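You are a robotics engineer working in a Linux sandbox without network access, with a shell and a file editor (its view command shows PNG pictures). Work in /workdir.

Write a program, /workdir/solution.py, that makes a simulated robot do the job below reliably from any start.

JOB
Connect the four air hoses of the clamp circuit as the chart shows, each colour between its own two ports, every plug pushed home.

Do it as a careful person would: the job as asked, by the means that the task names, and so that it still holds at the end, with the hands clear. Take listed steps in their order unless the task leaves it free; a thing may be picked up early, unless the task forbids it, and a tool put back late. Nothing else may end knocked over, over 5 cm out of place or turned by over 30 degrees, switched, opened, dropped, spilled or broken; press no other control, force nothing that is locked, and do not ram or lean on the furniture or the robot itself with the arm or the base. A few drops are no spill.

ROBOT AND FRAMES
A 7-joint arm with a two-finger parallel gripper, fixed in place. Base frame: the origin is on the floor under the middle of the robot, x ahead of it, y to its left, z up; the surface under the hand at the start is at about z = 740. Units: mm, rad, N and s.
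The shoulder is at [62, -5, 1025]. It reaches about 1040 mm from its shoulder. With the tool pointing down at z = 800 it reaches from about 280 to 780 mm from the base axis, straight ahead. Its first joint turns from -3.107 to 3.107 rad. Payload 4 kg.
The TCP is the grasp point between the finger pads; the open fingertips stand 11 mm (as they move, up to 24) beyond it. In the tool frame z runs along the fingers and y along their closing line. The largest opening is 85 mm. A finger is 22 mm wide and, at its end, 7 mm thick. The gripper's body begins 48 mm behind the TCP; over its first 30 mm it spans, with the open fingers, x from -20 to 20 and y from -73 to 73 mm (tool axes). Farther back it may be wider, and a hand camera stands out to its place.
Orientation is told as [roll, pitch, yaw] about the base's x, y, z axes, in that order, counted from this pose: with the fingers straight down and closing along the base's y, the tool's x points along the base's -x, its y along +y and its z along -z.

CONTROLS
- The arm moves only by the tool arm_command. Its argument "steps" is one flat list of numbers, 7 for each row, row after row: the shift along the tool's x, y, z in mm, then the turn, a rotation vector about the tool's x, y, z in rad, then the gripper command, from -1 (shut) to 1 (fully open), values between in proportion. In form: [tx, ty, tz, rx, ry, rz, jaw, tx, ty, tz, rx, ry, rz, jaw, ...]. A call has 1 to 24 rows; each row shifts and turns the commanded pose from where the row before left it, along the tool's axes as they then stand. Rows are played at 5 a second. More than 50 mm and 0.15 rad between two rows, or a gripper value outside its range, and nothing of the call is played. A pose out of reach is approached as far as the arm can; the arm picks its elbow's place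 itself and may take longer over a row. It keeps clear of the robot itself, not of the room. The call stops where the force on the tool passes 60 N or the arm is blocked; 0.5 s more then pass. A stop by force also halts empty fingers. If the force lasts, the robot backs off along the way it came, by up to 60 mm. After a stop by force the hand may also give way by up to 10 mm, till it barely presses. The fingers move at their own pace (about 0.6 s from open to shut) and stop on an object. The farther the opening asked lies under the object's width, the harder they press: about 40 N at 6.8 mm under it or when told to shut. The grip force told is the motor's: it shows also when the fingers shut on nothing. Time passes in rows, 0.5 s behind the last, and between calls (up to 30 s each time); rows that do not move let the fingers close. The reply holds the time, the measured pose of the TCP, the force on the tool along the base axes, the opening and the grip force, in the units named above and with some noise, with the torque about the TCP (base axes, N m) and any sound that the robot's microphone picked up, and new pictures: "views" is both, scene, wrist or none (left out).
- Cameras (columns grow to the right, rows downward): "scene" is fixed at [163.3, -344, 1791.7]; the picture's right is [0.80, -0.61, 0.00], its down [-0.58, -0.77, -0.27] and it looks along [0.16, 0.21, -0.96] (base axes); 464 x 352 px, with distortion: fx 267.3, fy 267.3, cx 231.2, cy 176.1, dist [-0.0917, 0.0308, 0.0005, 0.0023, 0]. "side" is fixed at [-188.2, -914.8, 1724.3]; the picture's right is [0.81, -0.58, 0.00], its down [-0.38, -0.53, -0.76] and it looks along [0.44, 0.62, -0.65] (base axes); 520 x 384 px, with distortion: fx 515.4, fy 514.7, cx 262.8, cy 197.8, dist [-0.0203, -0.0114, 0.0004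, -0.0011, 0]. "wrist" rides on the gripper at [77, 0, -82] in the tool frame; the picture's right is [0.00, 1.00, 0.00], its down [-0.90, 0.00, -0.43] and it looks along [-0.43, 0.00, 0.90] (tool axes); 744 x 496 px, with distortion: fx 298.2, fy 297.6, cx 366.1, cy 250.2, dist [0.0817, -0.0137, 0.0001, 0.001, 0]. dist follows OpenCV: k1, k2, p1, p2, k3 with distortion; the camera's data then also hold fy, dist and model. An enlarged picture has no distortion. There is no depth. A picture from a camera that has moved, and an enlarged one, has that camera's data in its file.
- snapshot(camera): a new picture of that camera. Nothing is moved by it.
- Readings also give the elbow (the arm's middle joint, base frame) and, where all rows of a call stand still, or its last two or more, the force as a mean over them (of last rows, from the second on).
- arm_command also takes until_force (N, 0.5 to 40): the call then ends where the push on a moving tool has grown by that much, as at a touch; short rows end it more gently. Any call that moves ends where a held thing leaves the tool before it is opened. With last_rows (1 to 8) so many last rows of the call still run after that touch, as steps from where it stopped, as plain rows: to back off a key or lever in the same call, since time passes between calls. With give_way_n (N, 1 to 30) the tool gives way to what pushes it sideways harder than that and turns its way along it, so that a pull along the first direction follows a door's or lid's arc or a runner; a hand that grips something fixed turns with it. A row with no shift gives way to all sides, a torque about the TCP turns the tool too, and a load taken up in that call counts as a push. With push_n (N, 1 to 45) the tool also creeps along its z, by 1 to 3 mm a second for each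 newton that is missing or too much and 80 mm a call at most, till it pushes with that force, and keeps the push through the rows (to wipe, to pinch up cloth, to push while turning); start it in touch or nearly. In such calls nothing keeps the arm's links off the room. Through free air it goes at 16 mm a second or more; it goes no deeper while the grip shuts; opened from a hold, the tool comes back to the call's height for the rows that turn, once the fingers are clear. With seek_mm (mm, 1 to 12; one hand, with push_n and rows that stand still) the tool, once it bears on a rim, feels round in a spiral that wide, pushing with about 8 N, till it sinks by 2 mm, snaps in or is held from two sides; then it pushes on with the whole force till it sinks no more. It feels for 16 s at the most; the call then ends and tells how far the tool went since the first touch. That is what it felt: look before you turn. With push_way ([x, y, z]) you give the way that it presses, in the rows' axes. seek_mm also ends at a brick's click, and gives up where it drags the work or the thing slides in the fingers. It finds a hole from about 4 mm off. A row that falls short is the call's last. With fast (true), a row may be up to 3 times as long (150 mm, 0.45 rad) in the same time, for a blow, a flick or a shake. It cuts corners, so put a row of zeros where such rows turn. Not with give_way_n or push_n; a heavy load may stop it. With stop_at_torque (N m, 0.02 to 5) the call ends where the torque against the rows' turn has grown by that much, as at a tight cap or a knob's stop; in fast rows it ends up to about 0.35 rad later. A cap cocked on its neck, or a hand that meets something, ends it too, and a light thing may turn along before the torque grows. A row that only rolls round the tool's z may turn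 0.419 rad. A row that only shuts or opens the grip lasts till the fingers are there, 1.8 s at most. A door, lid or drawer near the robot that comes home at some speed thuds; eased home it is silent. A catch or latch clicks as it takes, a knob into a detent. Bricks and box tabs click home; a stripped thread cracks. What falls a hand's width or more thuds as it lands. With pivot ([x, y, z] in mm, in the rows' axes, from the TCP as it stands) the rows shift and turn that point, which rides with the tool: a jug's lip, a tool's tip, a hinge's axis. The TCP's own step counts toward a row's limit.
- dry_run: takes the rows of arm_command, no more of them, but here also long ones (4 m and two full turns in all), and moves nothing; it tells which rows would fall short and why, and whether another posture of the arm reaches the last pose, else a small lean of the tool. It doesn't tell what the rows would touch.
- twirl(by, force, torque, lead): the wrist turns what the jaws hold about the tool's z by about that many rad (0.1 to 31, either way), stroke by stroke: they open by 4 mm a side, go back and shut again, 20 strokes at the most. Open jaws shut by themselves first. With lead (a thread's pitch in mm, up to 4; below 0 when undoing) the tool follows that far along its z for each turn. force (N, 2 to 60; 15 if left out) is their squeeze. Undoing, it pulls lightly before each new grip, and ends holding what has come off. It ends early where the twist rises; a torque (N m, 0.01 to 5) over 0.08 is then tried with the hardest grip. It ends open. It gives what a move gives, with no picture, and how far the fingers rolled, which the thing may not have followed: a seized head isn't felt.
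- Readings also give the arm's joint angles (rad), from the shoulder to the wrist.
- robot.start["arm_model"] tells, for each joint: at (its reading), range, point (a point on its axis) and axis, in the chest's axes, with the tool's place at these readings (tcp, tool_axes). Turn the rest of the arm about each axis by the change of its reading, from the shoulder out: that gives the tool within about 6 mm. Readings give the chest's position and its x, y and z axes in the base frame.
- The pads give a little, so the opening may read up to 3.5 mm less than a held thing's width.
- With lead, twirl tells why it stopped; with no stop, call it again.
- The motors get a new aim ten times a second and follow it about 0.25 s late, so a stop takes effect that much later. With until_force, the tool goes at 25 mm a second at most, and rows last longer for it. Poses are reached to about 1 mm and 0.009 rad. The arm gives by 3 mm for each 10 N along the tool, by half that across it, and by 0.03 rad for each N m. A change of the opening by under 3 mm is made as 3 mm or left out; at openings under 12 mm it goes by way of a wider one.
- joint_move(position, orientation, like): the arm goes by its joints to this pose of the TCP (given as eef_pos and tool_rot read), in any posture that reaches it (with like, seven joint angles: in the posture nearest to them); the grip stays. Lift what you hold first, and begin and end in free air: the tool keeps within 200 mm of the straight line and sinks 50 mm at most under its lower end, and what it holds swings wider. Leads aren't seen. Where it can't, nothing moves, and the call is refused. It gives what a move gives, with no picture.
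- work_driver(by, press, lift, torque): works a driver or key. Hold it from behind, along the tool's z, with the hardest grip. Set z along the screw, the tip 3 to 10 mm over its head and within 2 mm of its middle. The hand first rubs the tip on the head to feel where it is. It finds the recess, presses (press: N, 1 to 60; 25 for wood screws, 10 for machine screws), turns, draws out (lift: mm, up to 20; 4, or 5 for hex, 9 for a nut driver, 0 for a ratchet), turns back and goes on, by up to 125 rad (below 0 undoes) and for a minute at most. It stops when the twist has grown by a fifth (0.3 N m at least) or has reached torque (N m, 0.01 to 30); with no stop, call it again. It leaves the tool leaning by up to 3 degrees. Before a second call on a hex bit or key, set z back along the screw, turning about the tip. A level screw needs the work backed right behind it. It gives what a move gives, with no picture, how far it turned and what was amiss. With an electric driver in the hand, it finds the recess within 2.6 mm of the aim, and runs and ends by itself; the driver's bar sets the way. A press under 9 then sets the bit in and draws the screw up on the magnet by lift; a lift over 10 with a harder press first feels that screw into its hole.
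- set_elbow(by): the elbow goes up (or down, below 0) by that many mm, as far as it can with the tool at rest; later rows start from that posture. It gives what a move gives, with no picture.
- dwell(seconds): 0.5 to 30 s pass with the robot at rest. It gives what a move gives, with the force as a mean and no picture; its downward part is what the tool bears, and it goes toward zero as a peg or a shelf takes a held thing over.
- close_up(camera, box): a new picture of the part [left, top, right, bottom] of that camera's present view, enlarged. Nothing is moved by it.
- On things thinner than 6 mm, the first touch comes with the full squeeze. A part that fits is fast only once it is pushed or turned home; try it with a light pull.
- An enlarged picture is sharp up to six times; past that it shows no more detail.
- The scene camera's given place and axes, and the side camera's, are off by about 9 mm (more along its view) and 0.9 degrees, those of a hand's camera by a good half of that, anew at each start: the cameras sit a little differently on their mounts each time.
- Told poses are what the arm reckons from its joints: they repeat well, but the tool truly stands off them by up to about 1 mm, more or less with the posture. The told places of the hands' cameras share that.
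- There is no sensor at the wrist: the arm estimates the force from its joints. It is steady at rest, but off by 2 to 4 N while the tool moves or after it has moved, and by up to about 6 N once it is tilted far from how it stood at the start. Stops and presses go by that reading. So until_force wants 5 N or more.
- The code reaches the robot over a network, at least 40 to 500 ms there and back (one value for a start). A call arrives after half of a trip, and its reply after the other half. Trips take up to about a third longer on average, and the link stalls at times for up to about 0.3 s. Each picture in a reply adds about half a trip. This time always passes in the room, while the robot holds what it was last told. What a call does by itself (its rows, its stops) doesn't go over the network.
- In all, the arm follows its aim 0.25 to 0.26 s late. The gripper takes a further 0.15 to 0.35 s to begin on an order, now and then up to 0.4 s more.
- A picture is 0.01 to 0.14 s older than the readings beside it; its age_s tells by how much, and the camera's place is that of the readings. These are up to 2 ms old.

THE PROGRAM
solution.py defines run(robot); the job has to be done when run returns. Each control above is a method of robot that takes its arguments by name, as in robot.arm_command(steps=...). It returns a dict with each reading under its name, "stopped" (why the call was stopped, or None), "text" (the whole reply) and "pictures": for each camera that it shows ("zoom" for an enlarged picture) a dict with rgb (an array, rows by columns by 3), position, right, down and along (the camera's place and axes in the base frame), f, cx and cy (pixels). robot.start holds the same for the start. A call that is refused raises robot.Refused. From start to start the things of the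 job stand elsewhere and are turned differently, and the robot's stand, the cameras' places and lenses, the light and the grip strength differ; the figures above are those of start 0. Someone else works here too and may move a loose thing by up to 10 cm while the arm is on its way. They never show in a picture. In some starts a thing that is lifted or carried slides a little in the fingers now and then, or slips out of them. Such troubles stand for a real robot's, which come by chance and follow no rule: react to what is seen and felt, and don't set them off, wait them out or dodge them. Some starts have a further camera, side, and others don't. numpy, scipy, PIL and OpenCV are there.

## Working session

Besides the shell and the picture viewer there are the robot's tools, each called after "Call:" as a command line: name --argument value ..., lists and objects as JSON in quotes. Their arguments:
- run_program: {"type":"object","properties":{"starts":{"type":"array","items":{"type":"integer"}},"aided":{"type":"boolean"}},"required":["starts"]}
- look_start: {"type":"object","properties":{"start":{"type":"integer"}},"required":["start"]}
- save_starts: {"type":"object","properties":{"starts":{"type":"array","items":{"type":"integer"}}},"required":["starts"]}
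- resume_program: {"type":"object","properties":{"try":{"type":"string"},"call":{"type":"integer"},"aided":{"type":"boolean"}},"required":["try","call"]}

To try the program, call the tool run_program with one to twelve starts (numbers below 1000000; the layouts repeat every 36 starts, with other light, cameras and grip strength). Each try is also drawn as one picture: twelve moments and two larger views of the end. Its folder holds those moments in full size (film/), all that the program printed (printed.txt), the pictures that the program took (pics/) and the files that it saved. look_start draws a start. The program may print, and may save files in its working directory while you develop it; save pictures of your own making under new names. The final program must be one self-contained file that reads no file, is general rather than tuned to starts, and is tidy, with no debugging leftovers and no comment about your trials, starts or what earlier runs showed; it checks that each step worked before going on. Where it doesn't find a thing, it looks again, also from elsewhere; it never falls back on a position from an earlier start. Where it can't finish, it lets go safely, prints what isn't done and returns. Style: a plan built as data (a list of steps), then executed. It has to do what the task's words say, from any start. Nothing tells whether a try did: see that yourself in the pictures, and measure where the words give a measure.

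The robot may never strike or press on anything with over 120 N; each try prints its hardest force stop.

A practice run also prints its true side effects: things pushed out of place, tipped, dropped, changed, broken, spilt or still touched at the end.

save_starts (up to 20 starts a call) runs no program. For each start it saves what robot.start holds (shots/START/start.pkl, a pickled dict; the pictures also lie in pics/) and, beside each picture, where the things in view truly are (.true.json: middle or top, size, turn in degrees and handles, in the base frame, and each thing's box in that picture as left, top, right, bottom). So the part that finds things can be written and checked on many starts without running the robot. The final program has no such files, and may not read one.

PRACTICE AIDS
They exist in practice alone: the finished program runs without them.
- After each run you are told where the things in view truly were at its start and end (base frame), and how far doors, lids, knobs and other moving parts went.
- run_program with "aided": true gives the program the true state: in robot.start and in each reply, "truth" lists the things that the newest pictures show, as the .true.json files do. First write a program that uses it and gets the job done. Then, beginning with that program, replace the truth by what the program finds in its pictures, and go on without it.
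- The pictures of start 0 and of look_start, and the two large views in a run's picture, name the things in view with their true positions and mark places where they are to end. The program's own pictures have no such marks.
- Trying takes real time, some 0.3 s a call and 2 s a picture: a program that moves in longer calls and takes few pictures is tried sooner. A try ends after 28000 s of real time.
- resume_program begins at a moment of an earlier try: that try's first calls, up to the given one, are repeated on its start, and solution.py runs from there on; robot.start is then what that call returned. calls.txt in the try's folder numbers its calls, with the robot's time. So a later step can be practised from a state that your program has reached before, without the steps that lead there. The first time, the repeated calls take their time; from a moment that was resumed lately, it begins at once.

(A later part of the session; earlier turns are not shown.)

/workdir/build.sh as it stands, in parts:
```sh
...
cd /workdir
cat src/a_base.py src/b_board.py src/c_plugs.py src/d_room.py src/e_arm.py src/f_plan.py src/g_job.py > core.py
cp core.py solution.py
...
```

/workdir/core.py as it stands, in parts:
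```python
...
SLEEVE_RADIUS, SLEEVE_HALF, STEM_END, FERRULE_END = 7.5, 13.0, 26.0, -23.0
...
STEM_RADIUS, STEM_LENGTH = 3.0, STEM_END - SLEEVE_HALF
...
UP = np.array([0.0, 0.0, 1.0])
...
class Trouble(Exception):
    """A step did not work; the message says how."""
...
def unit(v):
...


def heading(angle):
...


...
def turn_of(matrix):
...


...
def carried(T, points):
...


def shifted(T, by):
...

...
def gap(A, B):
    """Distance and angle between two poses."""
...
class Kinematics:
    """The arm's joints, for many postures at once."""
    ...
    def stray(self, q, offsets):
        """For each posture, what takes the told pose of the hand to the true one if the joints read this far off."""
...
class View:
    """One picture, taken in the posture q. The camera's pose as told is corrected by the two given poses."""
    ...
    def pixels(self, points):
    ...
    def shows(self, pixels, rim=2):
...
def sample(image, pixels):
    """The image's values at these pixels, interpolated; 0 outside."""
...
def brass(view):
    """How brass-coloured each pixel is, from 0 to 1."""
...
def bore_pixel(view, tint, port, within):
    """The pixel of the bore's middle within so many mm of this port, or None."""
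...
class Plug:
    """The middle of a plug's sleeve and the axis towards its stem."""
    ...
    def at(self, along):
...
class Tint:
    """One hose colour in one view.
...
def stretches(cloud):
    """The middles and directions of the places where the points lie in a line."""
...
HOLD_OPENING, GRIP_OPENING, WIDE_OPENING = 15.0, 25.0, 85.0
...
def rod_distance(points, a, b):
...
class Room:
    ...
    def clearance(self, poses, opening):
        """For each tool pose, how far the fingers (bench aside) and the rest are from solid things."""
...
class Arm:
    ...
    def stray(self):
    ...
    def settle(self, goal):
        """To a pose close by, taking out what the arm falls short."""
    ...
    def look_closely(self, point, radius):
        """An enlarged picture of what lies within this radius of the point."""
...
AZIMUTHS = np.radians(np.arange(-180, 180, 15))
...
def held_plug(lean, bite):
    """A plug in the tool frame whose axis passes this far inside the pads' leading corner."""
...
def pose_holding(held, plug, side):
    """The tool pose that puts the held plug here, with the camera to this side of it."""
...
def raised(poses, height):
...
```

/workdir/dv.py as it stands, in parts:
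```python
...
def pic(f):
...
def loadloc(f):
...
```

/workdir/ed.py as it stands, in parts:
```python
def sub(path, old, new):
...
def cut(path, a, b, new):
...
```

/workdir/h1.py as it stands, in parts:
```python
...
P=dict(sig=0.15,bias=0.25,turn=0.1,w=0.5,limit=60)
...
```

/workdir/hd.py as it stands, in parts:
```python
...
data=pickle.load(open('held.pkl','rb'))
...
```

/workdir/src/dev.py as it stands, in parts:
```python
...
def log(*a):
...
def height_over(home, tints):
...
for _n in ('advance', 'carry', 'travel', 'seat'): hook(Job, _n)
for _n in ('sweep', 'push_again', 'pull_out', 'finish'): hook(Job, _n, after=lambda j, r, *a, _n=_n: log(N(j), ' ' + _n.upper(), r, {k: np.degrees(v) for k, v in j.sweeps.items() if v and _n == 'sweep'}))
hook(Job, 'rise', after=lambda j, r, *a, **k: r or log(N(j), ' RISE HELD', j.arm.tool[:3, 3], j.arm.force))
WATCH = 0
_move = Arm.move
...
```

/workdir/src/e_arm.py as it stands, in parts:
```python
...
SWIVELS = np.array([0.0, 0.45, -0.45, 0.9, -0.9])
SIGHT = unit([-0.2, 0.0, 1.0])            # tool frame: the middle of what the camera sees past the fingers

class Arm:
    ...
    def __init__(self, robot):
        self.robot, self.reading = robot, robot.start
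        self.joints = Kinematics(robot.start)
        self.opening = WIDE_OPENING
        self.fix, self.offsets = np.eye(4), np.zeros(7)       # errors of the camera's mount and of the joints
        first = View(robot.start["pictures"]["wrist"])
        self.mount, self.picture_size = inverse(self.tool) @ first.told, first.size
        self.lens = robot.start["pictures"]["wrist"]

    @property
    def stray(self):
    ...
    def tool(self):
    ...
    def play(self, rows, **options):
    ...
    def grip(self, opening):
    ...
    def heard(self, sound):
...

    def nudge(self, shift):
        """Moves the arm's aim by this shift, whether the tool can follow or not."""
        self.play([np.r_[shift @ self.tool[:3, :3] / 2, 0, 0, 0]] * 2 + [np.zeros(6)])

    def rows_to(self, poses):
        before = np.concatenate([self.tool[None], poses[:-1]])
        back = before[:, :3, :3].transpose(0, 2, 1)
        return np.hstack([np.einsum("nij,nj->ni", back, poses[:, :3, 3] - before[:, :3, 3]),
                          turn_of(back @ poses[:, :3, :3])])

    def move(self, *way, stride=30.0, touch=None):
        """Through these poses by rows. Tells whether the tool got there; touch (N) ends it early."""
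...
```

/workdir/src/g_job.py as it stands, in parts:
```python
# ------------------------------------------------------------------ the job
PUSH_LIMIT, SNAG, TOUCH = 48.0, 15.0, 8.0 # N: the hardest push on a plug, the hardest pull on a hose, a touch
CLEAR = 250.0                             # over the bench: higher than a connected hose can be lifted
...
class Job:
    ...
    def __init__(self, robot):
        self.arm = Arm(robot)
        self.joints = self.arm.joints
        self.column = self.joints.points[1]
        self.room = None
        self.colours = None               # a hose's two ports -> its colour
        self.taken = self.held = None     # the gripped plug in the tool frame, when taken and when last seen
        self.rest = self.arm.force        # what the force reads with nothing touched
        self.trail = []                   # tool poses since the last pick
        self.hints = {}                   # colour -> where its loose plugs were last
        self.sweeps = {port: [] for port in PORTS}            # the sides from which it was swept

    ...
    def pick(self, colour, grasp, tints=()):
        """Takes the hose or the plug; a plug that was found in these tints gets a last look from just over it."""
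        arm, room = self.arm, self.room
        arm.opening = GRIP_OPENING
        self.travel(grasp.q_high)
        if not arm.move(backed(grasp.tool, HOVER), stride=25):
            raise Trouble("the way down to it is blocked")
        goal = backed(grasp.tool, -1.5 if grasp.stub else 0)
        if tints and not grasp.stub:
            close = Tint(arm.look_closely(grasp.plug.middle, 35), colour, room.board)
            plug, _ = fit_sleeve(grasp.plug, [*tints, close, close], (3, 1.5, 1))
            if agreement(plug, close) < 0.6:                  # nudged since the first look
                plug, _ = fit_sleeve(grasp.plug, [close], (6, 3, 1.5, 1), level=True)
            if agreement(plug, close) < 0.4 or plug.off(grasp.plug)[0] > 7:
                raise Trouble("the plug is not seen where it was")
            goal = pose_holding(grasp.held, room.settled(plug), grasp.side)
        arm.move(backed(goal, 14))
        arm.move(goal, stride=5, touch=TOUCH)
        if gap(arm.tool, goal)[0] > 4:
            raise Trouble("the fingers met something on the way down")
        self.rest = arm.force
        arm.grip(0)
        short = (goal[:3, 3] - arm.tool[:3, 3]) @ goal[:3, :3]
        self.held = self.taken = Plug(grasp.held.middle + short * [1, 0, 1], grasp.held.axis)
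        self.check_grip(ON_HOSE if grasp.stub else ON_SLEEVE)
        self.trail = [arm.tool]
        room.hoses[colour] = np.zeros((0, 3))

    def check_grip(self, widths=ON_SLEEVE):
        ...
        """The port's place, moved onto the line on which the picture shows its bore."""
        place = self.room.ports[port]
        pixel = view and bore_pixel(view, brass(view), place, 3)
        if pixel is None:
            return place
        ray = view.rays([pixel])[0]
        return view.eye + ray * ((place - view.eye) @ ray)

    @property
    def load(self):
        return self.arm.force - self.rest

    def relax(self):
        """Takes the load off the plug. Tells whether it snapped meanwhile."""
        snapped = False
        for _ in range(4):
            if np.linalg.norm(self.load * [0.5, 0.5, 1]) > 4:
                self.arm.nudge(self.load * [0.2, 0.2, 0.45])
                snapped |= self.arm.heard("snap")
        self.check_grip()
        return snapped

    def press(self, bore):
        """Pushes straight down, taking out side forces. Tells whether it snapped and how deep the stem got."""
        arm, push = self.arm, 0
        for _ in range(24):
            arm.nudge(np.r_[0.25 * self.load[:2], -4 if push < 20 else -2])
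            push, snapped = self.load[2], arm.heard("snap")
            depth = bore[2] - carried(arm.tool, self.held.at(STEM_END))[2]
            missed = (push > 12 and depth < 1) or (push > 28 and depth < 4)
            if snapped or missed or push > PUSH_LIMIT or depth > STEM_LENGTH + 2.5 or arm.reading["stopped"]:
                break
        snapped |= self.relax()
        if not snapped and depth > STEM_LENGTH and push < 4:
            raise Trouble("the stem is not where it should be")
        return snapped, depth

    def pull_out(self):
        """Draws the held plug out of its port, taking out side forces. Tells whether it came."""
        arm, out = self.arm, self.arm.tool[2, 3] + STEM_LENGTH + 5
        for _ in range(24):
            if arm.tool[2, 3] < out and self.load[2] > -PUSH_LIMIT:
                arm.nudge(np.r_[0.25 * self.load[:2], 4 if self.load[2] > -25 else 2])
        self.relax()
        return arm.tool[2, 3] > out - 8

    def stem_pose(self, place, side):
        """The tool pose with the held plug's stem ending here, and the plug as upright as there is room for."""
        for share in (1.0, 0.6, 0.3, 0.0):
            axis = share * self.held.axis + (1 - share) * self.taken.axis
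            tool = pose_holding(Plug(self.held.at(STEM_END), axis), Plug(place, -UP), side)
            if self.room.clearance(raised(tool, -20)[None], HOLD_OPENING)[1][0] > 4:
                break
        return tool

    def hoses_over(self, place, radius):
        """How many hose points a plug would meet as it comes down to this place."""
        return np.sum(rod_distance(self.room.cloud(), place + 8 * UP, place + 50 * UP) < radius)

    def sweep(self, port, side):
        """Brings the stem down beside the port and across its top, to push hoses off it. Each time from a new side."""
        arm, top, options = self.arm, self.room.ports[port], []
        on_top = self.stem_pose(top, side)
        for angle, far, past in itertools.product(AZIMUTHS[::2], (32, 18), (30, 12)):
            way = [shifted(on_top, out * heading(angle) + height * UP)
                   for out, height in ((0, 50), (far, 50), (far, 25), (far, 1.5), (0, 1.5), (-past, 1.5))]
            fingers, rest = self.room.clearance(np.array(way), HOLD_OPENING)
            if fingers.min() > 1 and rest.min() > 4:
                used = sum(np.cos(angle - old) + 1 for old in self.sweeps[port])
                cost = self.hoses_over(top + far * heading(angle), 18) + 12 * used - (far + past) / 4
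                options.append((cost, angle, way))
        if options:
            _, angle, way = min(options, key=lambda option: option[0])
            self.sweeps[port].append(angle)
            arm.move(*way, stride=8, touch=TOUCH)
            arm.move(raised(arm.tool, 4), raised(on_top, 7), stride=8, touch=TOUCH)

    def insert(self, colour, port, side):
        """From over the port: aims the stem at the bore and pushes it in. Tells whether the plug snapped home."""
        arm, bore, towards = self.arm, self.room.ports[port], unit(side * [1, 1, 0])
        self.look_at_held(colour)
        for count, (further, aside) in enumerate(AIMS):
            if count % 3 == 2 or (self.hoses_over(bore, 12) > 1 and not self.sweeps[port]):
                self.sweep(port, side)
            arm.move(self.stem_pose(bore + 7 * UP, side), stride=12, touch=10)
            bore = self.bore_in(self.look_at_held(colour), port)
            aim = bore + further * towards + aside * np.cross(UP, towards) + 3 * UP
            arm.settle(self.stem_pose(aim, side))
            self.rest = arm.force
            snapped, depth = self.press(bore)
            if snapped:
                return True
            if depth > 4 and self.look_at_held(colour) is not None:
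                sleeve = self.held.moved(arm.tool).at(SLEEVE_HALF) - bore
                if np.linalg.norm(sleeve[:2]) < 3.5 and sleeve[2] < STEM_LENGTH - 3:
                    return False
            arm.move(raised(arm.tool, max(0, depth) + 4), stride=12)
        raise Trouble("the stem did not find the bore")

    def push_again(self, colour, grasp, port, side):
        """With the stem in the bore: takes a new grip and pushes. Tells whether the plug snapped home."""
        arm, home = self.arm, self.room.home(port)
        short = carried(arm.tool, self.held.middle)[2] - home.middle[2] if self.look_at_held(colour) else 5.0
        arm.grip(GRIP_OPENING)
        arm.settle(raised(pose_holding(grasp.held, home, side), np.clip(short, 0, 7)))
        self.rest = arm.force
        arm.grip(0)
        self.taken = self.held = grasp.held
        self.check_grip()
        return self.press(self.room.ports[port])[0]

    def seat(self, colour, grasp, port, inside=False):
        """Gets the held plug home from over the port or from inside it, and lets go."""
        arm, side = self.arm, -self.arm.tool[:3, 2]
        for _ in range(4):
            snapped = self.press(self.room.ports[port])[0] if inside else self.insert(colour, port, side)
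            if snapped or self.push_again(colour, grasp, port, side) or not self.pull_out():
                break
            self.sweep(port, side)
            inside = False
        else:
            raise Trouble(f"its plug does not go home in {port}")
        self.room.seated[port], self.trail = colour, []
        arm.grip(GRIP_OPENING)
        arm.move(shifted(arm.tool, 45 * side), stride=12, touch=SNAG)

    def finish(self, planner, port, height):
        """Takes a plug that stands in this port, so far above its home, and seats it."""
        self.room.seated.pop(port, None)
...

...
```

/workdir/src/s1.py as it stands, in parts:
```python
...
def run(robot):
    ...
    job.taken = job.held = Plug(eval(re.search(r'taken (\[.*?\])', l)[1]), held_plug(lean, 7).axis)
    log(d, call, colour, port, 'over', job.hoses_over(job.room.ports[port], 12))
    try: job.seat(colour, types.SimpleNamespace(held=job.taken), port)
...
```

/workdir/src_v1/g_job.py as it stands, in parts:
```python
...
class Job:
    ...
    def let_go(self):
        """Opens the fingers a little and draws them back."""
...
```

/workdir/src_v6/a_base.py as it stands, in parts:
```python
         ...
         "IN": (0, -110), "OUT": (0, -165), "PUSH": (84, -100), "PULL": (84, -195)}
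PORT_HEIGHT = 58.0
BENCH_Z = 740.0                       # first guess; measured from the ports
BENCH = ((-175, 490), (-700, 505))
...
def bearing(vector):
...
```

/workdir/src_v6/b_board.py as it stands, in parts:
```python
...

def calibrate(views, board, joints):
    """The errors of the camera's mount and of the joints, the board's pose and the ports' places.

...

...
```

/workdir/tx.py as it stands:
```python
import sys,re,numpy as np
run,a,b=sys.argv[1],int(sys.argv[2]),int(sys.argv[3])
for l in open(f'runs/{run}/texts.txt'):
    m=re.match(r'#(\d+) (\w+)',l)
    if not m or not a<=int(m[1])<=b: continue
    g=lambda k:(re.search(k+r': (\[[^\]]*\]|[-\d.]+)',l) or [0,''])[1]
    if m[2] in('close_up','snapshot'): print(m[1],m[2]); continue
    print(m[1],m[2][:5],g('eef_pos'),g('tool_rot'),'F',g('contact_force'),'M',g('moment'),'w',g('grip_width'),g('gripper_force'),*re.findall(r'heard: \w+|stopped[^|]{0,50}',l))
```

View /workdir/v/m.png

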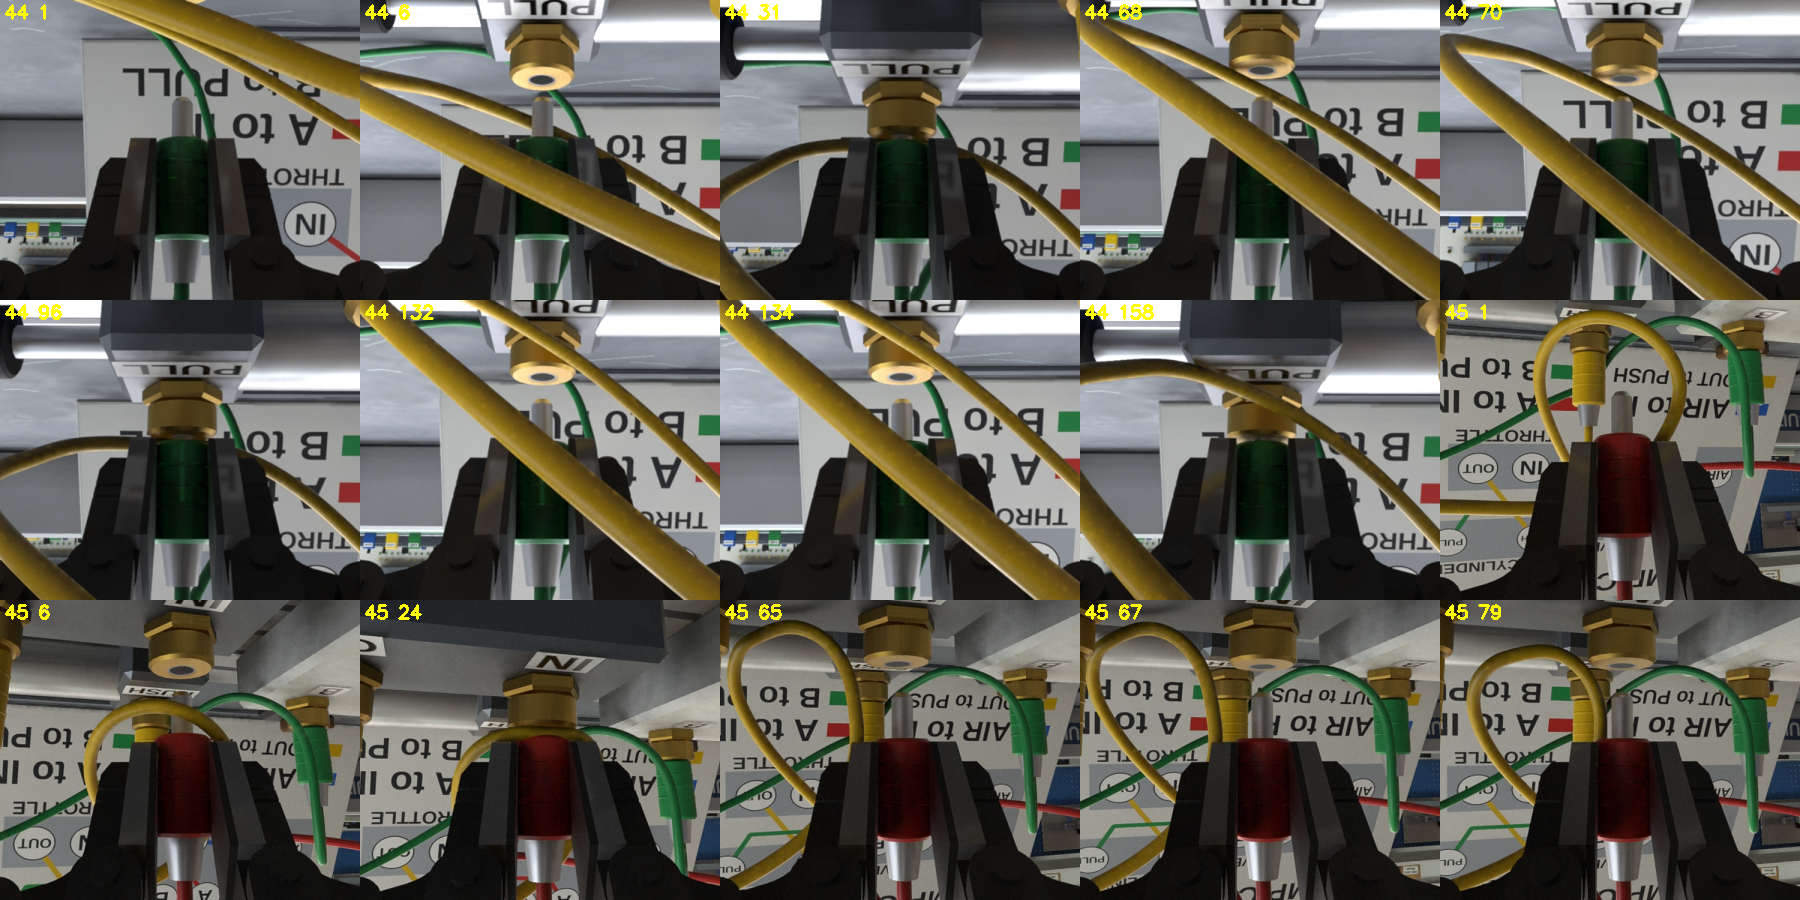

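View /workdir/v/m2.png

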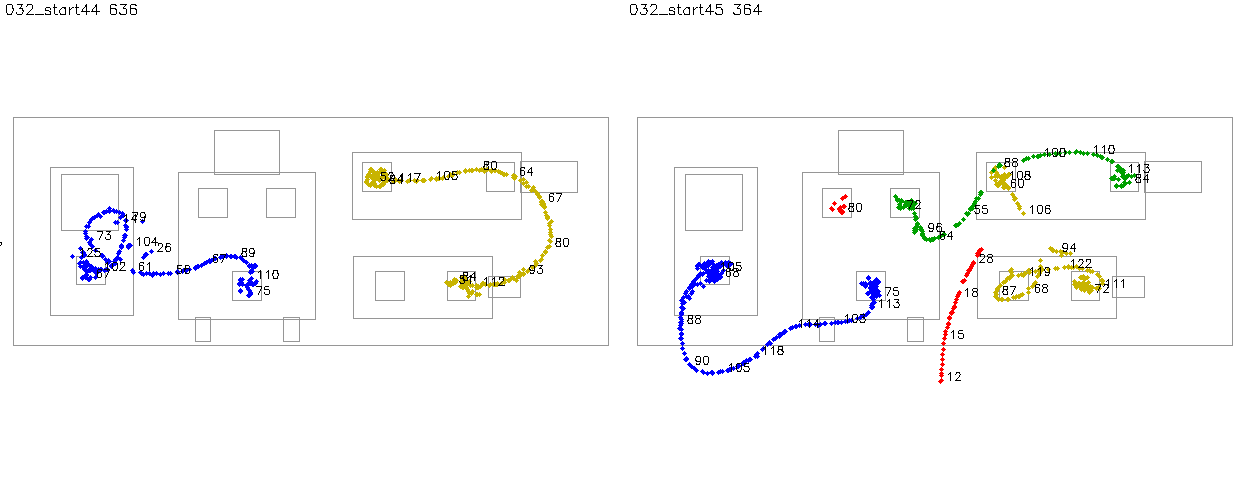

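```bash
cd /workdir && python3 tx.py 034_start44 135 168 | cut -c1-118 | sed 's/arm_c //'; python3 tx.py 035_start45 26 61 | cut -c1-118 | sed 's/arm_c //' | awk 'NR%2==1'
```

```text
135 [289.7, -564.0, 837.5] [-0.004, -0.802, -0.796] F [-1.3, -3.0, -0.8] M [0.08, -0.25, 0.27] w 14.8 48.7
136 [289.5, -563.9, 833.4] [-0.004, -0.802, -0.796] F [-1.1, -3.3, 0.4] M [0.23, -0.11, 0.31] w 14.8 48.8
137 [289.3, -563.9, 832.2] [-0.004, -0.804, -0.798] F [-1.7, -1.6, 5.3] M [0.28, -0.11, 0.33] w 14.8 48.9
138 [289.0, -563.8, 831.9] [-0.003, -0.809, -0.794] F [-2.3, 0.1, 10.0] M [0.27, -0.13, 0.34] w 14.8 49.2
139 [289.0, -563.5, 826.9] [-0.005, -0.812, -0.796] F [-1.4, -2.2, 7.9] M [0.11, -0.1, 0.29] w 14.8 48.6
140 [288.9, -563.4, 826.5] [-0.007, -0.817, -0.792] F [-2.4, -0.1, 13.3] M [0.11, -0.13, 0.31] w 14.8 49.0
141 [288.8, -563.3, 825.8] [-0.007, -0.82, -0.792] F [-3.2, 1.6, 17.8] M [0.13, -0.13, 0.37] w 14.8 48.9
142 [288.8, -563.4, 823.2] [-0.005, -0.824, -0.794] F [-2.9, -0.6, 18.3] M [-0.06, -0.3, 0.33] w 14.8 48.6
143 [288.7, -563.4, 822.8] [-0.005, -0.829, -0.792] F [-2.6, -0.2, 21.9] M [-0.06, -0.31, 0.33] w 14.8 49.1
144 [288.6, -563.4, 822.7] [-0.004, -0.831, -0.792] F [-3.2, 1.0, 25.4] M [0.01, -0.35, 0.38] w 14.8 49.2
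145 [288.7, -563.5, 822.7] [-0.005, -0.832, -0.792] F [-2.9, -0.7, 28.0] M [0.1, -0.31, 0.38] w 14.8 49.0
146 [288.7, -563.4, 822.7] [-0.005, -0.834, -0.791] F [-2.3, -1.0, 30.3] M [0.09, -0.3, 0.39] w 14.8 48.8
147 [288.8, -563.3, 822.5] [-0.01, -0.839, -0.787] F [-1.7, -1.2, 32.7] M [-0.02, -0.24, 0.33] w 14.8 49.0
148 [288.8, -563.3, 822.4] [-0.014, -0.841, -0.787] F [-2.6, -1.0, 35.4] M [-0.06, -0.2, 0.33] w 14.8 48.6
149 [288.8, -563.2, 822.4] [-0.016, -0.845, -0.785] F [-1.9, -1.4, 38.0] M [-0.01, -0.16, 0.3] w 14.8 48.6
150 [288.7, -563.2, 822.3] [-0.014, -0.847, -0.786] F [-2.1, 0.3, 40.6] M [-0.02, -0.3, 0.27] w 14.8 48.8
151 [288.7, -563.1, 822.3] [-0.012, -0.848, -0.785] F [-2.0, -2.1, 43.2] M [0.48, -0.21, 0.45] w 14.8 48.6
152 [288.6, -563.1, 822.2] [-0.014, -0.85, -0.784] F [-2.8, -1.0, 46.3] M [0.48, -0.21, 0.48] w 14.8 48.3
153 [288.4, -562.9, 822.0] [-0.014, -0.854, -0.784] F [-2.0, -0.3, 48.6] M [-0.3, -0.41, 0.17] w 14.8 48.8
154 [288.5, -563.0, 822.4] [-0.009, -0.836, -0.791] F [1.9, -12.2, 16.0] M [-0.23, -0.44, 0.29] w 14.8 49.2
155 [288.9, -562.9, 822.6] [-0.011, -0.824, -0.792] F [2.3, -12.1, 5.0] M [-0.28, -0.29, 0.17] w 14.8 48.9
156 [288.9, -563.0, 822.7] [-0.009, -0.818, -0.794] F [2.1, -11.2, 3.5] M [-0.16, -0.26, 0.22] w 14.8 48.8
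157 [289.0, -563.2, 822.8] [-0.005, -0.812, -0.794] F [0.9, -8.4, 2.2] M [-0.13, -0.24, 0.23] w 14.8 49.1
158 close_up
159 close_up
160 [289.0, -563.2, 822.8] [-0.005, -0.812, -0.794] F [-1.7, -1.9, 0.8] M [0.1, -0.12, 0.26] w 25.5 0.0
161 [287.7, -559.9, 822.4] [0.002, -0.777, -0.791] F [-0.6, -3.2, -0.1] M [0.09, -0.09, 0.2] w 25.5 0.1
162 [288.8, -564.4, 825.1] [0.003, -0.784, -0.792] F [-0.9, -1.9, 0.0] M [-0.04, -0.03, 0.14] w 25.5 0.0
163 [288.9, -564.4, 825.4] [0.004, -0.786, -0.792] F [-0.7, -2.3, 0.3] M [-0.03, -0.01, 0.14] w 14.8 48.5
164 [288.8, -564.3, 825.3] [0.002, -0.789, -0.791] F [-1.7, 0.4, 6.3] M [-0.02, -0.06, 0.15] w 14.8 48.9
165 [288.7, -564.2, 825.2] [0.002, -0.796, -0.79] F [-2.6, 2.6, 12.4] M [-0.02, -0.1, 0.16] w 14.8 48.6
166 [288.7, -564.0, 825.0] [0.0, -0.805, -0.789] F [-3.0, 2.3, 17.1] M [-0.09, -0.14, 0.13] w 14.8 48.9 heard: s
167 [288.9, -564.2, 825.1] [0.0, -0.796, -0.791] F [0.2, -4.2, 5.3] M [-0.14, -0.1, 0.09] w 14.8 48.7
168 [289.0, -564.3, 825.1] [0.002, -0.792, -0.789] F [1.2, -4.0, 2.5] M [-0.11, -0.09, 0.12] w 14.8 49.1
26 [420.9, -214.6, 824.5] [-0.007, -0.847, 0.26] F [-1.0, -2.7, -0.6] M [-0.1, 0.13, 0.17] w 24.3 0.1
28 [419.3, -214.5, 822.7] [0.007, -0.96, 0.255] F [-1.0, -2.5, 0.7] M [-0.12, 0.0, 0.19] w 24.7 0.3
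30 [419.1, -215.3, 823.0] [0.0, -0.965, 0.257] F [-3.3, -4.4, 9.0] M [-0.09, -0.11, 0.18] w 14.8 37.2
32 [418.8, -215.1, 822.6] [-0.009, -0.979, 0.267] F [-4.8, -3.0, 26.1] M [0.07, -0.38, 0.23] w 14.8 37.1
34 [418.7, -215.2, 822.2] [-0.016, -0.993, 0.274] F [-2.6, -3.2, 33.6] M [0.1, -0.59, 0.23] w 14.8 37.1
36 [418.8, -215.0, 822.0] [-0.017, -1.002, 0.279] F [-1.9, -1.7, 39.5] M [0.13, -0.78, 0.26] w 14.8 37.3
38 [418.7, -214.8, 821.5] [-0.03, -1.011, 0.288] F [-1.6, -3.0, 45.8] M [0.13, -0.93, 0.29] w 14.8 36.8
40 [418.6, -214.8, 820.9] [-0.031, -1.023, 0.29] F [-4.4, -2.8, 47.7] M [0.11, -0.91, 0.29] w 14.8 37.0
42 [418.0, -214.8, 820.6] [-0.033, -1.033, 0.29] F [-4.4, -2.9, 47.5] M [0.1, -0.9, 0.3] w 14.8 37.1
44 [417.8, -214.9, 820.2] [-0.035, -1.047, 0.29] F [-5.9, -2.6, 47.9] M [0.13, -0.92, 0.33] w 14.8 36.9
46 [417.6, -215.1, 819.8] [-0.039, -1.058, 0.292] F [-5.3, -3.4, 47.3] M [0.09, -0.94, 0.3] w 14.8 37.1
48 [417.3, -215.1, 819.9] [-0.037, -1.07, 0.286] F [-3.2, -3.9, 1.5] M [-0.1, -0.06, 0.23] w 14.8 37.0 stopped i
50 [417.8, -215.0, 820.6] [-0.033, -1.053, 0.285] F [1.8, -1.3, -13.9] M [-0.15, 0.34, 0.24] w 14.8 37.4
52 [418.2, -214.7, 821.4] [-0.028, -1.033, 0.283] F [5.9, -1.5, -17.0] M [-0.08, 0.26, 0.3] w 14.8 36.9
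54 [417.9, -215.0, 822.3] [-0.027, -1.005, 0.283] F [7.7, -1.5, -18.7] M [-0.12, 0.31, 0.19] w 14.8 36.5
56 [417.6, -214.8, 823.3] [-0.021, -0.979, 0.279] F [6.7, -0.9, -19.1] M [-0.15, 0.36, 0.26] w 14.8 36.7
58 [418.3, -215.0, 823.9] [-0.018, -0.958, 0.274] F [2.5, -3.0, -7.5] M [-0.11, 0.32, 0.41] w 14.8 36.3
60 [418.2, -215.0, 824.7] [-0.016, -0.937, 0.274] F [4.4, -2.7, -18.3] M [-0.14, 0.32, 0.39] w 14.8 37.2
```

```bash
cd /workdir && cat > e12.py <<'E'
from ed import *
cut('e_arm.py','    def nudge(self, shift):','    def rows_to','''    def tare(self):
        """Notes the force reading and the pose from which a push or a pull begins."""
        self.rest, self.poise = self.force, self.tool

    @property
    def load(self):
        return self.force - self.rest

    @property
    def strained(self):
        """Whether the arm bears as much as it should, or its wrist gives way."""
        return abs(self.load[2]) > PUSH_LIMIT or gap(self.tool, self.poise)[1] > 0.05

    def nudge(self, shift):
        """Moves the arm's aim by this shift, whether the tool can follow or not, and rights the tool."""
        axes = self.tool[:3, :3]
        self.play([np.r_[shift @ axes, 0.6 * turn_of(axes.T @ self.poise[:3, :3])] / 2] * 2 + [np.zeros(6)])

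''')
sub('e_arm.py','''SIGHT = unit''','''PUSH_LIMIT = 48.0                         # the hardest push or pull on a plug
SNAG, TOUCH = 15.0, 8.0                   # the hardest pull on a hose; a touch
SIGHT = unit''')
sub('e_arm.py','''        self.lens = robot.start["pictures"]["wrist"]
''','''        self.lens = robot.start["pictures"]["wrist"]
        self.tare()
''')
cut('g_job.py','PUSH_LIMIT, SNAG','CLEAR = ','')
cut('g_job.py','''    @property
    def load(self):''','    def stem_pose','''    def relax(self):
        """Takes the load off the plug. Tells whether it snapped meanwhile."""
        arm, snapped = self.arm, False
        for _ in range(4):
            if np.linalg.norm(arm.load * [0.5, 0.5, 1]) > 4:
                arm.nudge(arm.load * [0.2, 0.2, 0.45])
                snapped |= arm.heard("snap")
        self.check_grip()
        return snapped

    def press(self, bore):
        """Pushes straight down, taking out side forces. Tells whether it snapped and how deep the stem got."""
        arm, push = self.arm, 0
        for _ in range(30):
            arm.nudge(np.r_[0.25 * arm.load[:2], -4 if push < 20 else -2.5])
            push, snapped = arm.load[2], arm.heard("snap")
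            depth = bore[2] - carried(arm.tool, self.held.at(STEM_END))[2]
            missed = (push > 12 and depth < 1) or (push > 28 and depth < 4)
            if snapped or missed or arm.strained or depth > STEM_LENGTH + 2.5 or arm.reading["stopped"]:
                break
        snapped |= self.relax()
        if not snapped and depth > STEM_LENGTH and push < 4:
            raise Trouble("the stem is not where it should be")
        return snapped, depth

    def pull_out(self):
        """Draws the held plug out of its port, taking out side forces."""
        arm, start = self.arm, self.arm.tool[2, 3]
        for _ in range(24):
            arm.nudge(np.r_[0.25 * arm.load[:2], 4])
            if arm.tool[2, 3] > start + STEM_LENGTH + 4 or arm.strained:
                break
        self.relax()
        if arm.tool[2, 3] < start + STEM_LENGTH:
            raise Trouble("its plug sticks half way")

''')
sub('g_job.py','''            self.rest = arm.force
            snapped''','''            arm.tare()
            snapped''')
sub('g_job.py','''0, 7)))
        self.rest = arm.force
''','''0, 7)))
        arm.tare()
''')
sub('g_job.py','''        self.rest = arm.force
        arm.grip(0)
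        short''','''        arm.tare()
        arm.grip(0)
        short''')
cut('g_job.py','        self.rest = self.arm.force','        self.trail = []    ','')
sub('g_job.py',''' or not self.pull_out():
                break
''',''':
                break
            self.pull_out()
''')
cut('g_job.py','    def hoses_over','    def insert','''    def hoses_over(self, place, radius):
        """The hose points that a plug would meet as it comes down to this place."""
        cloud = self.room.cloud()
        return cloud[rod_distance(cloud, place + 8 * UP, place + 50 * UP) < radius]

    def sweep(self, port, side):
        """Brings the stem down beside the port and across its top, to push hoses off it. Each time from a new side."""
        arm, top, options = self.arm, self.room.ports[port], []
        on_top, runs = self.stem_pose(top, side), stretches(self.hoses_over(top, 22))
        for angle, far, past in itertools.product(AZIMUTHS[::2], (32, 18), (30, 12)):
            way = [shifted(on_top, out * heading(angle) + height * UP)
                   for out, height in ((0, 50), (far, 50), (far, 25), (far, 1.5), (0, 1.5), (-past, 1.5))]
            fingers, rest = self.room.clearance(np.array(way), HOLD_OPENING)
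            if fingers.min() > 1 and rest.min() > 4:
                cost = len(self.hoses_over(top + far * heading(angle), 18)) - (far + past) / 4
                cost += 6 * sum(abs(direction @ heading(angle)) for _, direction in runs)
                cost += 25 * sum(max(0, np.cos(angle - old)) for old in self.sweeps[port])
                options.append((cost, angle, way))
        if options:
            _, angle, way = min(options, key=lambda option: option[0])
            self.sweeps[port].append(angle)
            arm.move(*way, stride=8, touch=TOUCH)
            arm.move(raised(arm.tool, 4), raised(on_top, 7), stride=8, touch=TOUCH)

''')
sub('g_job.py','(self.hoses_over(bore, 12) > 1 and','(len(self.hoses_over(bore, 12)) > 1 and')
sub('s1.py',"job.hoses_over(job.room.ports[port], 12)","len(job.hoses_over(job.room.ports[port], 12))")
E
python3 e12.py && ./build.sh s1
```

```text
(no output)
```

Call:
resume_program --try "032_start44" --call 652 --aided true

```text
start 44: the program ran to its end; ended at 1892 s after 29 calls; force stops 0; side effects: none; picture: runs/036_start44/film.png
truly, at the start (base frame, mm): blue air hose middle [243.0, -774.0, 743.0]; blue hose plug middle [238.0, -667.0, 747.0], turned 75.0 degrees; blue hose plug middle [316.0, -696.0, 747.0], turned 66.0 degrees; red air hose middle [617.0, -177.0, 743.0]; red hose plug middle [511.0, -185.0, 747.0], turned 35.0 degrees; red hose plug middle [550.0, -259.0, 747.0], turned 29.0 degrees; yellow air hose middle [50.0, -692.0, 743.0]; yellow hose plug middle [86.0, -591.0, 747.0], turned 49.0 degrees; yellow hose plug middle [148.0, -648.0, 747.0], turned 36.0 degrees; green air hose middle [735.0, -188.0, 743.0]; green hose plug middle [629.0, -200.0, 747.0],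 turned -141.0 degrees; green hose plug middle [670.0, -273.0, 747.0], turned 45.0 degrees
truly, at the end (base frame, mm): blue air hose middle [446.0, -347.0, 822.0]; blue hose plug middle [474.0, -304.0, 811.0], turned -102.0 degrees; blue hose plug middle [381.0, -381.0, 810.0], turned 147.0 degrees; red air hose middle [617.0, -176.0, 743.0]; red hose plug middle [511.0, -185.0, 747.0], turned 24.0 degrees; red hose plug middle [550.0, -259.0, 747.0], turned 46.0 degrees; yellow air hose middle [294.0, -545.0, 828.0]; yellow hose plug middle [264.0, -497.0, 810.0], turned -150.0 degrees; yellow hose plug middle [369.0, -510.0, 810.0], turned 149.0 degrees; green air hose middle [335.0, -639.0, 787.0]; green hose plug middle [302.0, -577.0, 813.0], turned 134.0 degrees; green hose plug middle [262.0, -749.0, 748.0], turned -41.0 degrees
032_start44 652 green PULL over 15
#1 1836s   40.2  tilt 4
#4 1849s  SWEEP None {'PULL': array([-60.])}
#6 1850s   41.2  tilt 4
#24 1879s  press True depth 12.2 peak 44
#24 1879s  seated
```

Call:
resume_program --try "032_start45" --call 376 --aided true

```text
start 45: the program ran to its end; ended at 1087 s after 84 calls; force stops 0; side effects: none; picture: runs/037_start45/film.png
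truly, at the start (base frame, mm): blue air hose middle [590.0, -470.0, 743.0]; blue hose plug middle [590.0, -363.0, 747.0], turned 72.0 degrees; blue hose plug middle [667.0, -396.0, 747.0], turned 64.0 degrees; red air hose middle [302.0, 204.0, 743.0]; red hose plug middle [304.0, 97.0, 747.0], turned 123.0 degrees; red hose plug middle [381.0, 132.0, 747.0], turned 116.0 degrees; yellow air hose middle [328.0, -494.0, 743.0]; yellow hose plug middle [346.0, -388.0, 747.0], turned 58.0 degrees; yellow hose plug middle [416.0, -433.0, 747.0], turned 46.0 degrees; green air hose middle [594.0, 210.0, 743.0]; green hose plug middle [512.0, 143.0, 747.0], turned 53.0 degrees; green hose plug middle [586.0, 104.0, 747.0], turned 82.0 degrees
truly, at the end (base frame, mm): blue air hose middle [409.0, -14.0, 846.0]; blue hose plug middle [450.0, 20.0, 810.0], turned 87.0 degrees; blue hose plug middle [438.0, -100.0, 810.0], turned 106.0 degrees; red air hose middle [513.0, -167.0, 853.0]; red hose plug middle [502.0, -74.0, 810.0], turned 90.0 degrees; red hose plug middle [439.0, -210.0, 810.0], turned -120.0 degrees; yellow air hose middle [458.0, -231.0, 841.0]; yellow hose plug middle [438.0, -265.0, 810.0], turned -104.0 degrees; yellow hose plug middle [522.0, -200.0, 810.0], turned -166.0 degrees; green air hose middle [514.0, -198.0, 825.0]; green hose plug middle [522.0, -295.0, 810.0], turned -179.0 degrees; green hose plug middle [502.0, -126.0, 810.0], turned 91.0 degrees
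032_start45 376 red IN over 19
#1 974s   47.8  tilt 8
#4 985s  SWEEP None {'IN': array([-150.])}
#6 986s   46.5  tilt 1
#23 1006s  press False depth 11.4 peak 50
#24 1006s   45.6  tilt 2
#24 1006s  seated
#25 1006s   45.7  tilt 2
#40 1024s  press False depth 13.5 peak 51
#40 1024s  PUSH_AGAIN False {}
#45 1030s  PULL_OUT None {}
#48 1042s  SWEEP None {'IN': array([-150.,   30.])}
#49 1042s   57.0  tilt 1
#51 1043s   56.8  tilt 1
#66 1061s  press False depth 12.0 peak 51
#67 1061s   54.7  tilt 0
#67 1061s  seated
#68 1061s   54.5  tilt 0
#79 1074s  press True depth 13.4 peak 36
#79 1074s  PUSH_AGAIN True {}
```

Call:
resume_program --try "032_start48" --call 304 --aided true

```text
start 48: the program ran to its end; ended at 804 s after 37 calls; force stops 0; side effects: none; picture: runs/038_start48/film.png
truly, at the start (base frame, mm): blue air hose middle [380.0, -414.0, 743.0]; blue hose plug middle [360.0, -309.0, 747.0], turned 81.0 degrees; blue hose plug middle [442.0, -328.0, 747.0], turned 68.0 degrees; red air hose middle [309.0, 306.0, 743.0]; red hose plug middle [250.0, 217.0, 747.0], turned 87.0 degrees; red hose plug middle [333.0, 202.0, 747.0], turned 80.0 degrees; yellow air hose middle [372.0, -412.0, 745.0]; yellow hose plug middle [319.0, -321.0, 747.0], turned -159.0 degrees; yellow hose plug middle [405.0, -307.0, 747.0], turned 168.0 degrees; green air hose middle [614.0, 281.0, 743.0]; green hose plug middle [522.0, 229.0, 747.0], turned 43.0 degrees; green hose plug middle [588.0, 178.0, 747.0], turned 72.0 degrees
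truly, at the end (base frame, mm): blue air hose middle [369.0, 73.0, 845.0]; blue hose plug middle [388.0, 0.0, 810.0], turned -120.0 degrees; blue hose plug middle [400.0, 120.0, 810.0], turned -31.0 degrees; red air hose middle [309.0, 306.0, 743.0]; red hose plug middle [250.0, 217.0, 747.0], turned 87.0 degrees; red hose plug middle [333.0, 202.0, 747.0], turned 80.0 degrees; yellow air hose middle [453.0, -150.0, 857.0]; yellow hose plug middle [388.0, -165.0, 810.0], turned -104.0 degrees; yellow hose plug middle [472.0, -100.0, 811.0], turned -14.0 degrees; green air hose middle [461.0, -275.0, 789.0]; green hose plug middle [472.0, -196.0, 810.0], turned 61.0 degrees; green hose plug middle [354.0, -352.0, 747.0], turned -59.0 degrees
032_start48 304 green PULL over 0
#1 755s   54.2  tilt 18
#3 757s   51.9  tilt 6
#20 779s  press False depth 14.6 peak 54
#21 779s   30.6  tilt 3
#21 779s  seated
#22 779s   29.9  tilt 3
#32 792s  press True depth 11.7 peak 28
#32 792s  PUSH_AGAIN True {}
```

```bash
cd /workdir && cat > h3.py <<'E'
from hd import *
rooms={}
def f(i):
    e=data[i]; r=rooms.setdefault(e['run'],None) or loadloc(sorted(glob.glob(f"runs/{e['run']}/loc*.pkl"))[0])['room']; rooms[e['run']]=r
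    off=pickle.load(open(sorted(glob.glob(f"runs/{e['run']}/loc*.pkl"))[0],'rb'))['offsets']
    ls=[l for l in open(f"runs/{e['run']}/texts.txt") if 'joint angles' in l and int(l.split()[0][1:])<=e['n']]
    q=np.array(eval(re.search(r'joint angles: (\[[^\]]*\])',ls[-1])[1]))
    v=View(pic(e['file']),e['fix'],K.stray(q[None],off)[0]); tip=carried(e['tool'],Plug(e['taken'],held_plug(e['lean'],7).axis).at(26))
    port=min(r.ports,key=lambda p:np.linalg.norm(r.ports[p]-tip)); P=r.ports[port]
    if np.linalg.norm(P-tip)>14: return None
    px=bore_pixel(v,brass(v),P,3); up=v.pixels(P+UP)-v.pixels(P)
    a=np.nan if px is None else (px-v.pixels(P))@up/(up@up)
    front=unit((v.eye-P)*[1,1,0]); side=np.cross(UP,front); y=np.arange(-6,7.)[:,None]
    base=P-12*UP+y*side+np.sqrt(10.5**2-y*y)*front; zs=np.arange(-3,3.01,0.1)
    b=sample(brass(v),v.pixels(base[:,None]+zs[:,None]*UP)); g=ndimage.gaussian_filter1d(b,2,axis=1,order=1)
    ok=(g.max(1)>0.04)&v.shows(v.pixels(base-3*UP))
    c=np.median(zs[g.argmax(1)][ok]) if ok.sum()>6 else np.nan
    return a,c,e['lean'],P[2]-798,i
K=Kinematics(pickle.load(open('shots/44/start.pkl','rb')))
R=np.array([r for r in map(f,range(len(data))) if r])
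for L in (35,45,55):
    S=R[R[:,2]==L]; Q=lambda x:np.nanquantile(x,[0,.05,.25,.5,.75,.95,1])
    print(L,len(S),'bore',np.isfinite(S[:,0]).sum(),Q(S[:,0]),'\n   base',np.isfinite(S[:,1]).sum(),Q(S[:,1]),'\n   diff',Q(S[:,1]-S[:,0]))
print(Q(R[:,3]))
E
OMP_NUM_THREADS=1 python3 h3.py 2>&1 | grep -v Warn; python3 -c "
import json; t=json.load(open('/workdir/shots/44/pics/000_scene.true.json')); t=t['things'] if isinstance(t,dict) else t; print([x for x in t if 'plug' in x['name']][0])"
```

```text
35 154 bore 130 [-0.52 -0.41 -0.01  0.37  0.77  1.14  1.47] 
   base 123 [-2.5  -2.14 -1.8  -1.1  -0.6   1.4   2.2 ] 
   diff [-3.74 -3.   -1.66 -1.56 -1.4   1.02  1.2 ]
45 70 bore 58 [-0.71 -0.3   0.04  0.35  0.59  1.03  1.29] 
   base 62 [-2.25 -2.09 -1.8  -1.4  -1.   -0.4   1.3 ] 
   diff [-2.27 -1.88 -1.79 -1.68 -1.53 -1.25  1.02]
55 20 bore 3 [-0.66 -0.59 -0.35 -0.04 -0.04 -0.04 -0.04] 
   base 17 [-2.6  -2.6  -2.2  -1.7  -1.5  -1.38 -1.3 ] 
   diff [-1.86 -1.86 -1.85 -1.85 -1.85 -1.84 -1.84]
[-0.31 -0.22 -0.05  0.38  0.8   1.07  1.21]
{'name': 'blue hose plug', 'centre': [238.0, -667.0, 747.0], 'size': [15.0, 15.0, 49.0], 'yaw': 75.0, 'tilt': 90, 'foot_top_z': [740.0, 755.0], 'box': [145, 219, 160, 226]}
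```

```bash
cd /workdir && cat > e13.py <<'E'
from ed import *
sub('b_board.py','''def calibrate(views''','''def foot_offset(view, port):
    """How much higher than expected a picture from the side shows this port's foot; 0 if it is hidden."""
    front, aside = unit((view.eye - port) * [1, 1, 0]), np.arange(-6, 7.0)[:, None]
    foot = port - NUT_HEIGHT * UP + aside * np.cross(UP, front) + np.sqrt(NUT_RADIUS ** 2 - aside ** 2) * front
    heights = np.arange(-2.5, 2.5, 0.1)
    columns = sample(brass(view), view.pixels(foot[:, None] + np.outer(heights, UP)))
    rise = ndimage.gaussian_filter1d(columns, 2, axis=1, order=1)
    found = heights[rise.argmax(axis=1)][rise.max(axis=1) > 0.04]
    return np.median(found) if len(found) > 8 and np.ptp(np.quantile(found, (0.2, 0.8))) < 0.7 else 0.0


def calibrate(views''')
sub('a_base.py','PORT_HEIGHT = 58.0\n','PORT_HEIGHT, NUT_HEIGHT, NUT_RADIUS = 58.0, 14.0, 9.7\n')
cut('g_job.py','    def push_again','    def finish','''    def let_go(self, colour, port):
        """Opens the fingers round a plug in this port. Tells how far it stands above its home, if that is seen."""
        self.arm.grip(GRIP_OPENING)
        home = self.room.home(port)
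        view = self.arm.look_closely(home.at(5), 42)
        height = height_over(home, [Tint(view, colour, self.room.board)])
        return height and height - foot_offset(view, self.room.ports[port])

    def take_again(self, grasp, port, side, height):
        """Takes a fresh, upright grip on the plug that stands so far above its home."""
        arm = self.arm
        arm.settle(raised(pose_holding(grasp.held, self.room.home(port), side), np.clip(height, 0, 7)))
        arm.tare()
        arm.grip(0)
        self.taken = self.held = grasp.held
        self.check_grip()

    def seat(self, colour, grasp, port, inside=False):
        """Gets the held plug home from over the port or from inside it, and lets go.

        It is home once it has snapped and stays down. If two pushes fail, a hose may lie under it: it is drawn out."""
        arm, side, snapped = self.arm, -self.arm.tool[:3, 2], False
        for again in [True] * inside + [False, True] * 4:
            snapped = (self.press(self.room.ports[port])[0] or snapped) if again else self.insert(colour, port, side)
            height = self.let_go(colour, port) or 3 * (not snapped)
            if snapped and height < 1.3:
                break
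            self.take_again(grasp, port, side, height)
            if again:
                self.pull_out()
                self.sweep(port, side)
        else:
            raise Trouble(f"its plug does not go home in {port}")
        self.room.seated[port], self.trail = colour, []
        arm.move(shifted(arm.tool, 45 * side), stride=12, touch=SNAG)

''')
sub('dev.py',"'push_again'","'let_go'")
sub('dev.py',"WATCH = 0","_fo = foot_offset\ndef foot_offset(*a):\n    r = _fo(*a); log('  height foot %.1f' % r); return r\nWATCH = 0")
E
python3 e13.py && ./build.sh s1 && cat > t51.py <<'E'
from dv import *
d=loadloc('runs/032_start44/loc636.pkl'); r=d['room']; b=bearing(r.board[:3,0]); held=held_plug(45,7); top=r.ports['PULL']
for L in (40,45):
  ax=np.array([np.sin(np.radians(L)),0,np.cos(np.radians(L))])
  on=pose_holding(Plug(held.at(26),ax),Plug(top,-UP),heading(b+np.pi))
  for a in range(-180,180,60):
    way=[shifted(on,o*heading(b+np.radians(a))+h*UP) for o,h in ((32,1.5),(18,1.5),(0,1.5),(-12,1.5),(-30,1.5))]
    print(L,a,*[x.round() for x in r.clearance(np.array(way),15.0)])
print(np.degrees(b),[r.board[:3,:3].T@x for _,x in stretches(r.cloud()[rod_distance(r.cloud(),top+8*UP,top+50*UP)<22])])
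E
python3 t51.py
```

```text
40 -180 [21. 21. 15. 15. 19.] [13. 20. 33. 32. 22.]
40 -120 [19. 16. 15. 15. 15.] [21. 26. 33. 34. 26.]
40 -60 [15. 15. 15. 15. 19.] [40. 40. 33. 29. 22.]
40 0 [20. 15. 15. 17. 23.] [20. 28. 33. 24. 14.]
40 60 [15. 15. 15. 15. 19.] [25. 32. 33. 29. 22.]
40 120 [19. 16. 15. 15. 15.] [22. 27. 33. 38. 40.]
45 -180 [18. 21. 14. 14. 17.] [ 8. 14. 27. 28. 16.]
45 -120 [20. 15. 14. 14. 14.] [15. 20. 27. 30. 23.]
45 -60 [14. 14. 14. 14. 19.] [37. 32. 27. 22. 16.]
45 0 [19. 14. 14. 17. 19.] [15. 24. 27. 18.  9.]
45 60 [14. 14. 14. 14. 19.] [23. 28. 27. 22. 16.]
45 120 [19. 15. 14. 14. 14.] [16. 21. 27. 30. 37.]
-45.013306015109 [array([0.33, 0.89, 0.3 ]), array([0.17, 0.89, 0.43])]
```

Call:
resume_program --try "032_start44" --call 652 --aided true

```text
start 44: the program ran to its end; ended at 2085 s after 150 calls; force stops 0; side effects: none; picture: runs/039_start44/film.png
truly, at the start (base frame, mm): blue air hose middle [243.0, -774.0, 743.0]; blue hose plug middle [238.0, -667.0, 747.0], turned 75.0 degrees; blue hose plug middle [316.0, -696.0, 747.0], turned 66.0 degrees; red air hose middle [617.0, -177.0, 743.0]; red hose plug middle [511.0, -185.0, 747.0], turned 35.0 degrees; red hose plug middle [550.0, -259.0, 747.0], turned 29.0 degrees; yellow air hose middle [50.0, -692.0, 743.0]; yellow hose plug middle [86.0, -591.0, 747.0], turned 49.0 degrees; yellow hose plug middle [148.0, -648.0, 747.0], turned 36.0 degrees; green air hose middle [735.0, -188.0, 743.0]; green hose plug middle [629.0, -200.0, 747.0], turned -141.0 degrees; green hose plug middle [670.0, -273.0, 747.0], turned 45.0 degrees
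truly, at the end (base frame, mm): blue air hose middle [446.0, -347.0, 822.0]; blue hose plug middle [474.0, -304.0, 811.0], turned -102.0 degrees; blue hose plug middle [381.0, -381.0, 810.0], turned 147.0 degrees; red air hose middle [617.0, -176.0, 743.0]; red hose plug middle [511.0, -185.0, 747.0], turned 24.0 degrees; red hose plug middle [550.0, -259.0, 747.0], turned 46.0 degrees; yellow air hose middle [289.0, -538.0, 823.0]; yellow hose plug middle [264.0, -497.0, 810.0], turned -149.0 degrees; yellow hose plug middle [369.0, -511.0, 810.0], turned 149.0 degrees; green air hose middle [331.0, -633.0, 786.0]; green hose plug middle [302.0, -577.0, 811.0], turned 135.0 degrees; green hose plug middle [262.0, -747.0, 747.0], turned -30.0 degrees
032_start44 652 green PULL over 15
#1 1836s   40.9  tilt 4
#4 1849s  SWEEP None {'PULL': array([-60.])}
#6 1850s   45.1  tilt 4
#29 1886s  press False depth 12.3 peak 48
#30 1886s   38.2  tilt 2
#30 1886s  seated
  height 1.820427785336196 [1.8] [83.]
  height foot -0.2
#32 1889s  LET_GO 2.020427785336194 {}
#53 1922s  press False depth 13.1 peak 50
  height 1.4863767794365583 [1.5] [83.]
  height foot -0.3
#55 1924s  LET_GO 1.7863767794365564 {}
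#63 1937s  PULL_OUT None {}
#66 1949s  SWEEP None {'PULL': array([-60., 120.])}
#67 1949s  HIDDEN
#69 1951s  HIDDEN
#93 1989s  press False depth 13.1 peak 50
#94 1989s   39.2  tilt 3
#94 1989s  seated
  height 1.453488580368031 [1.5] [83.]
  height foot -0.3
#96 1991s  LET_GO 1.7534885803680291 {}
#117 2024s  press False depth 13.3 peak 50
  height 1.523360601953653 [1.5] [83.]
  height foot -0.2
#119 2026s  LET_GO 1.723360601953651 {}
#128 2040s  PULL_OUT None {}
#131 2053s  SWEEP None {'PULL': array([ -60.,  120., -120.])}
#132 2053s  HIDDEN
#134 2055s  HIDDEN
#144 2071s  press True depth 13.1 peak 17
#144 2071s  seated
  height 0.0 [0.] [83.]
#146 2073s  LET_GO 0.0 {}
```

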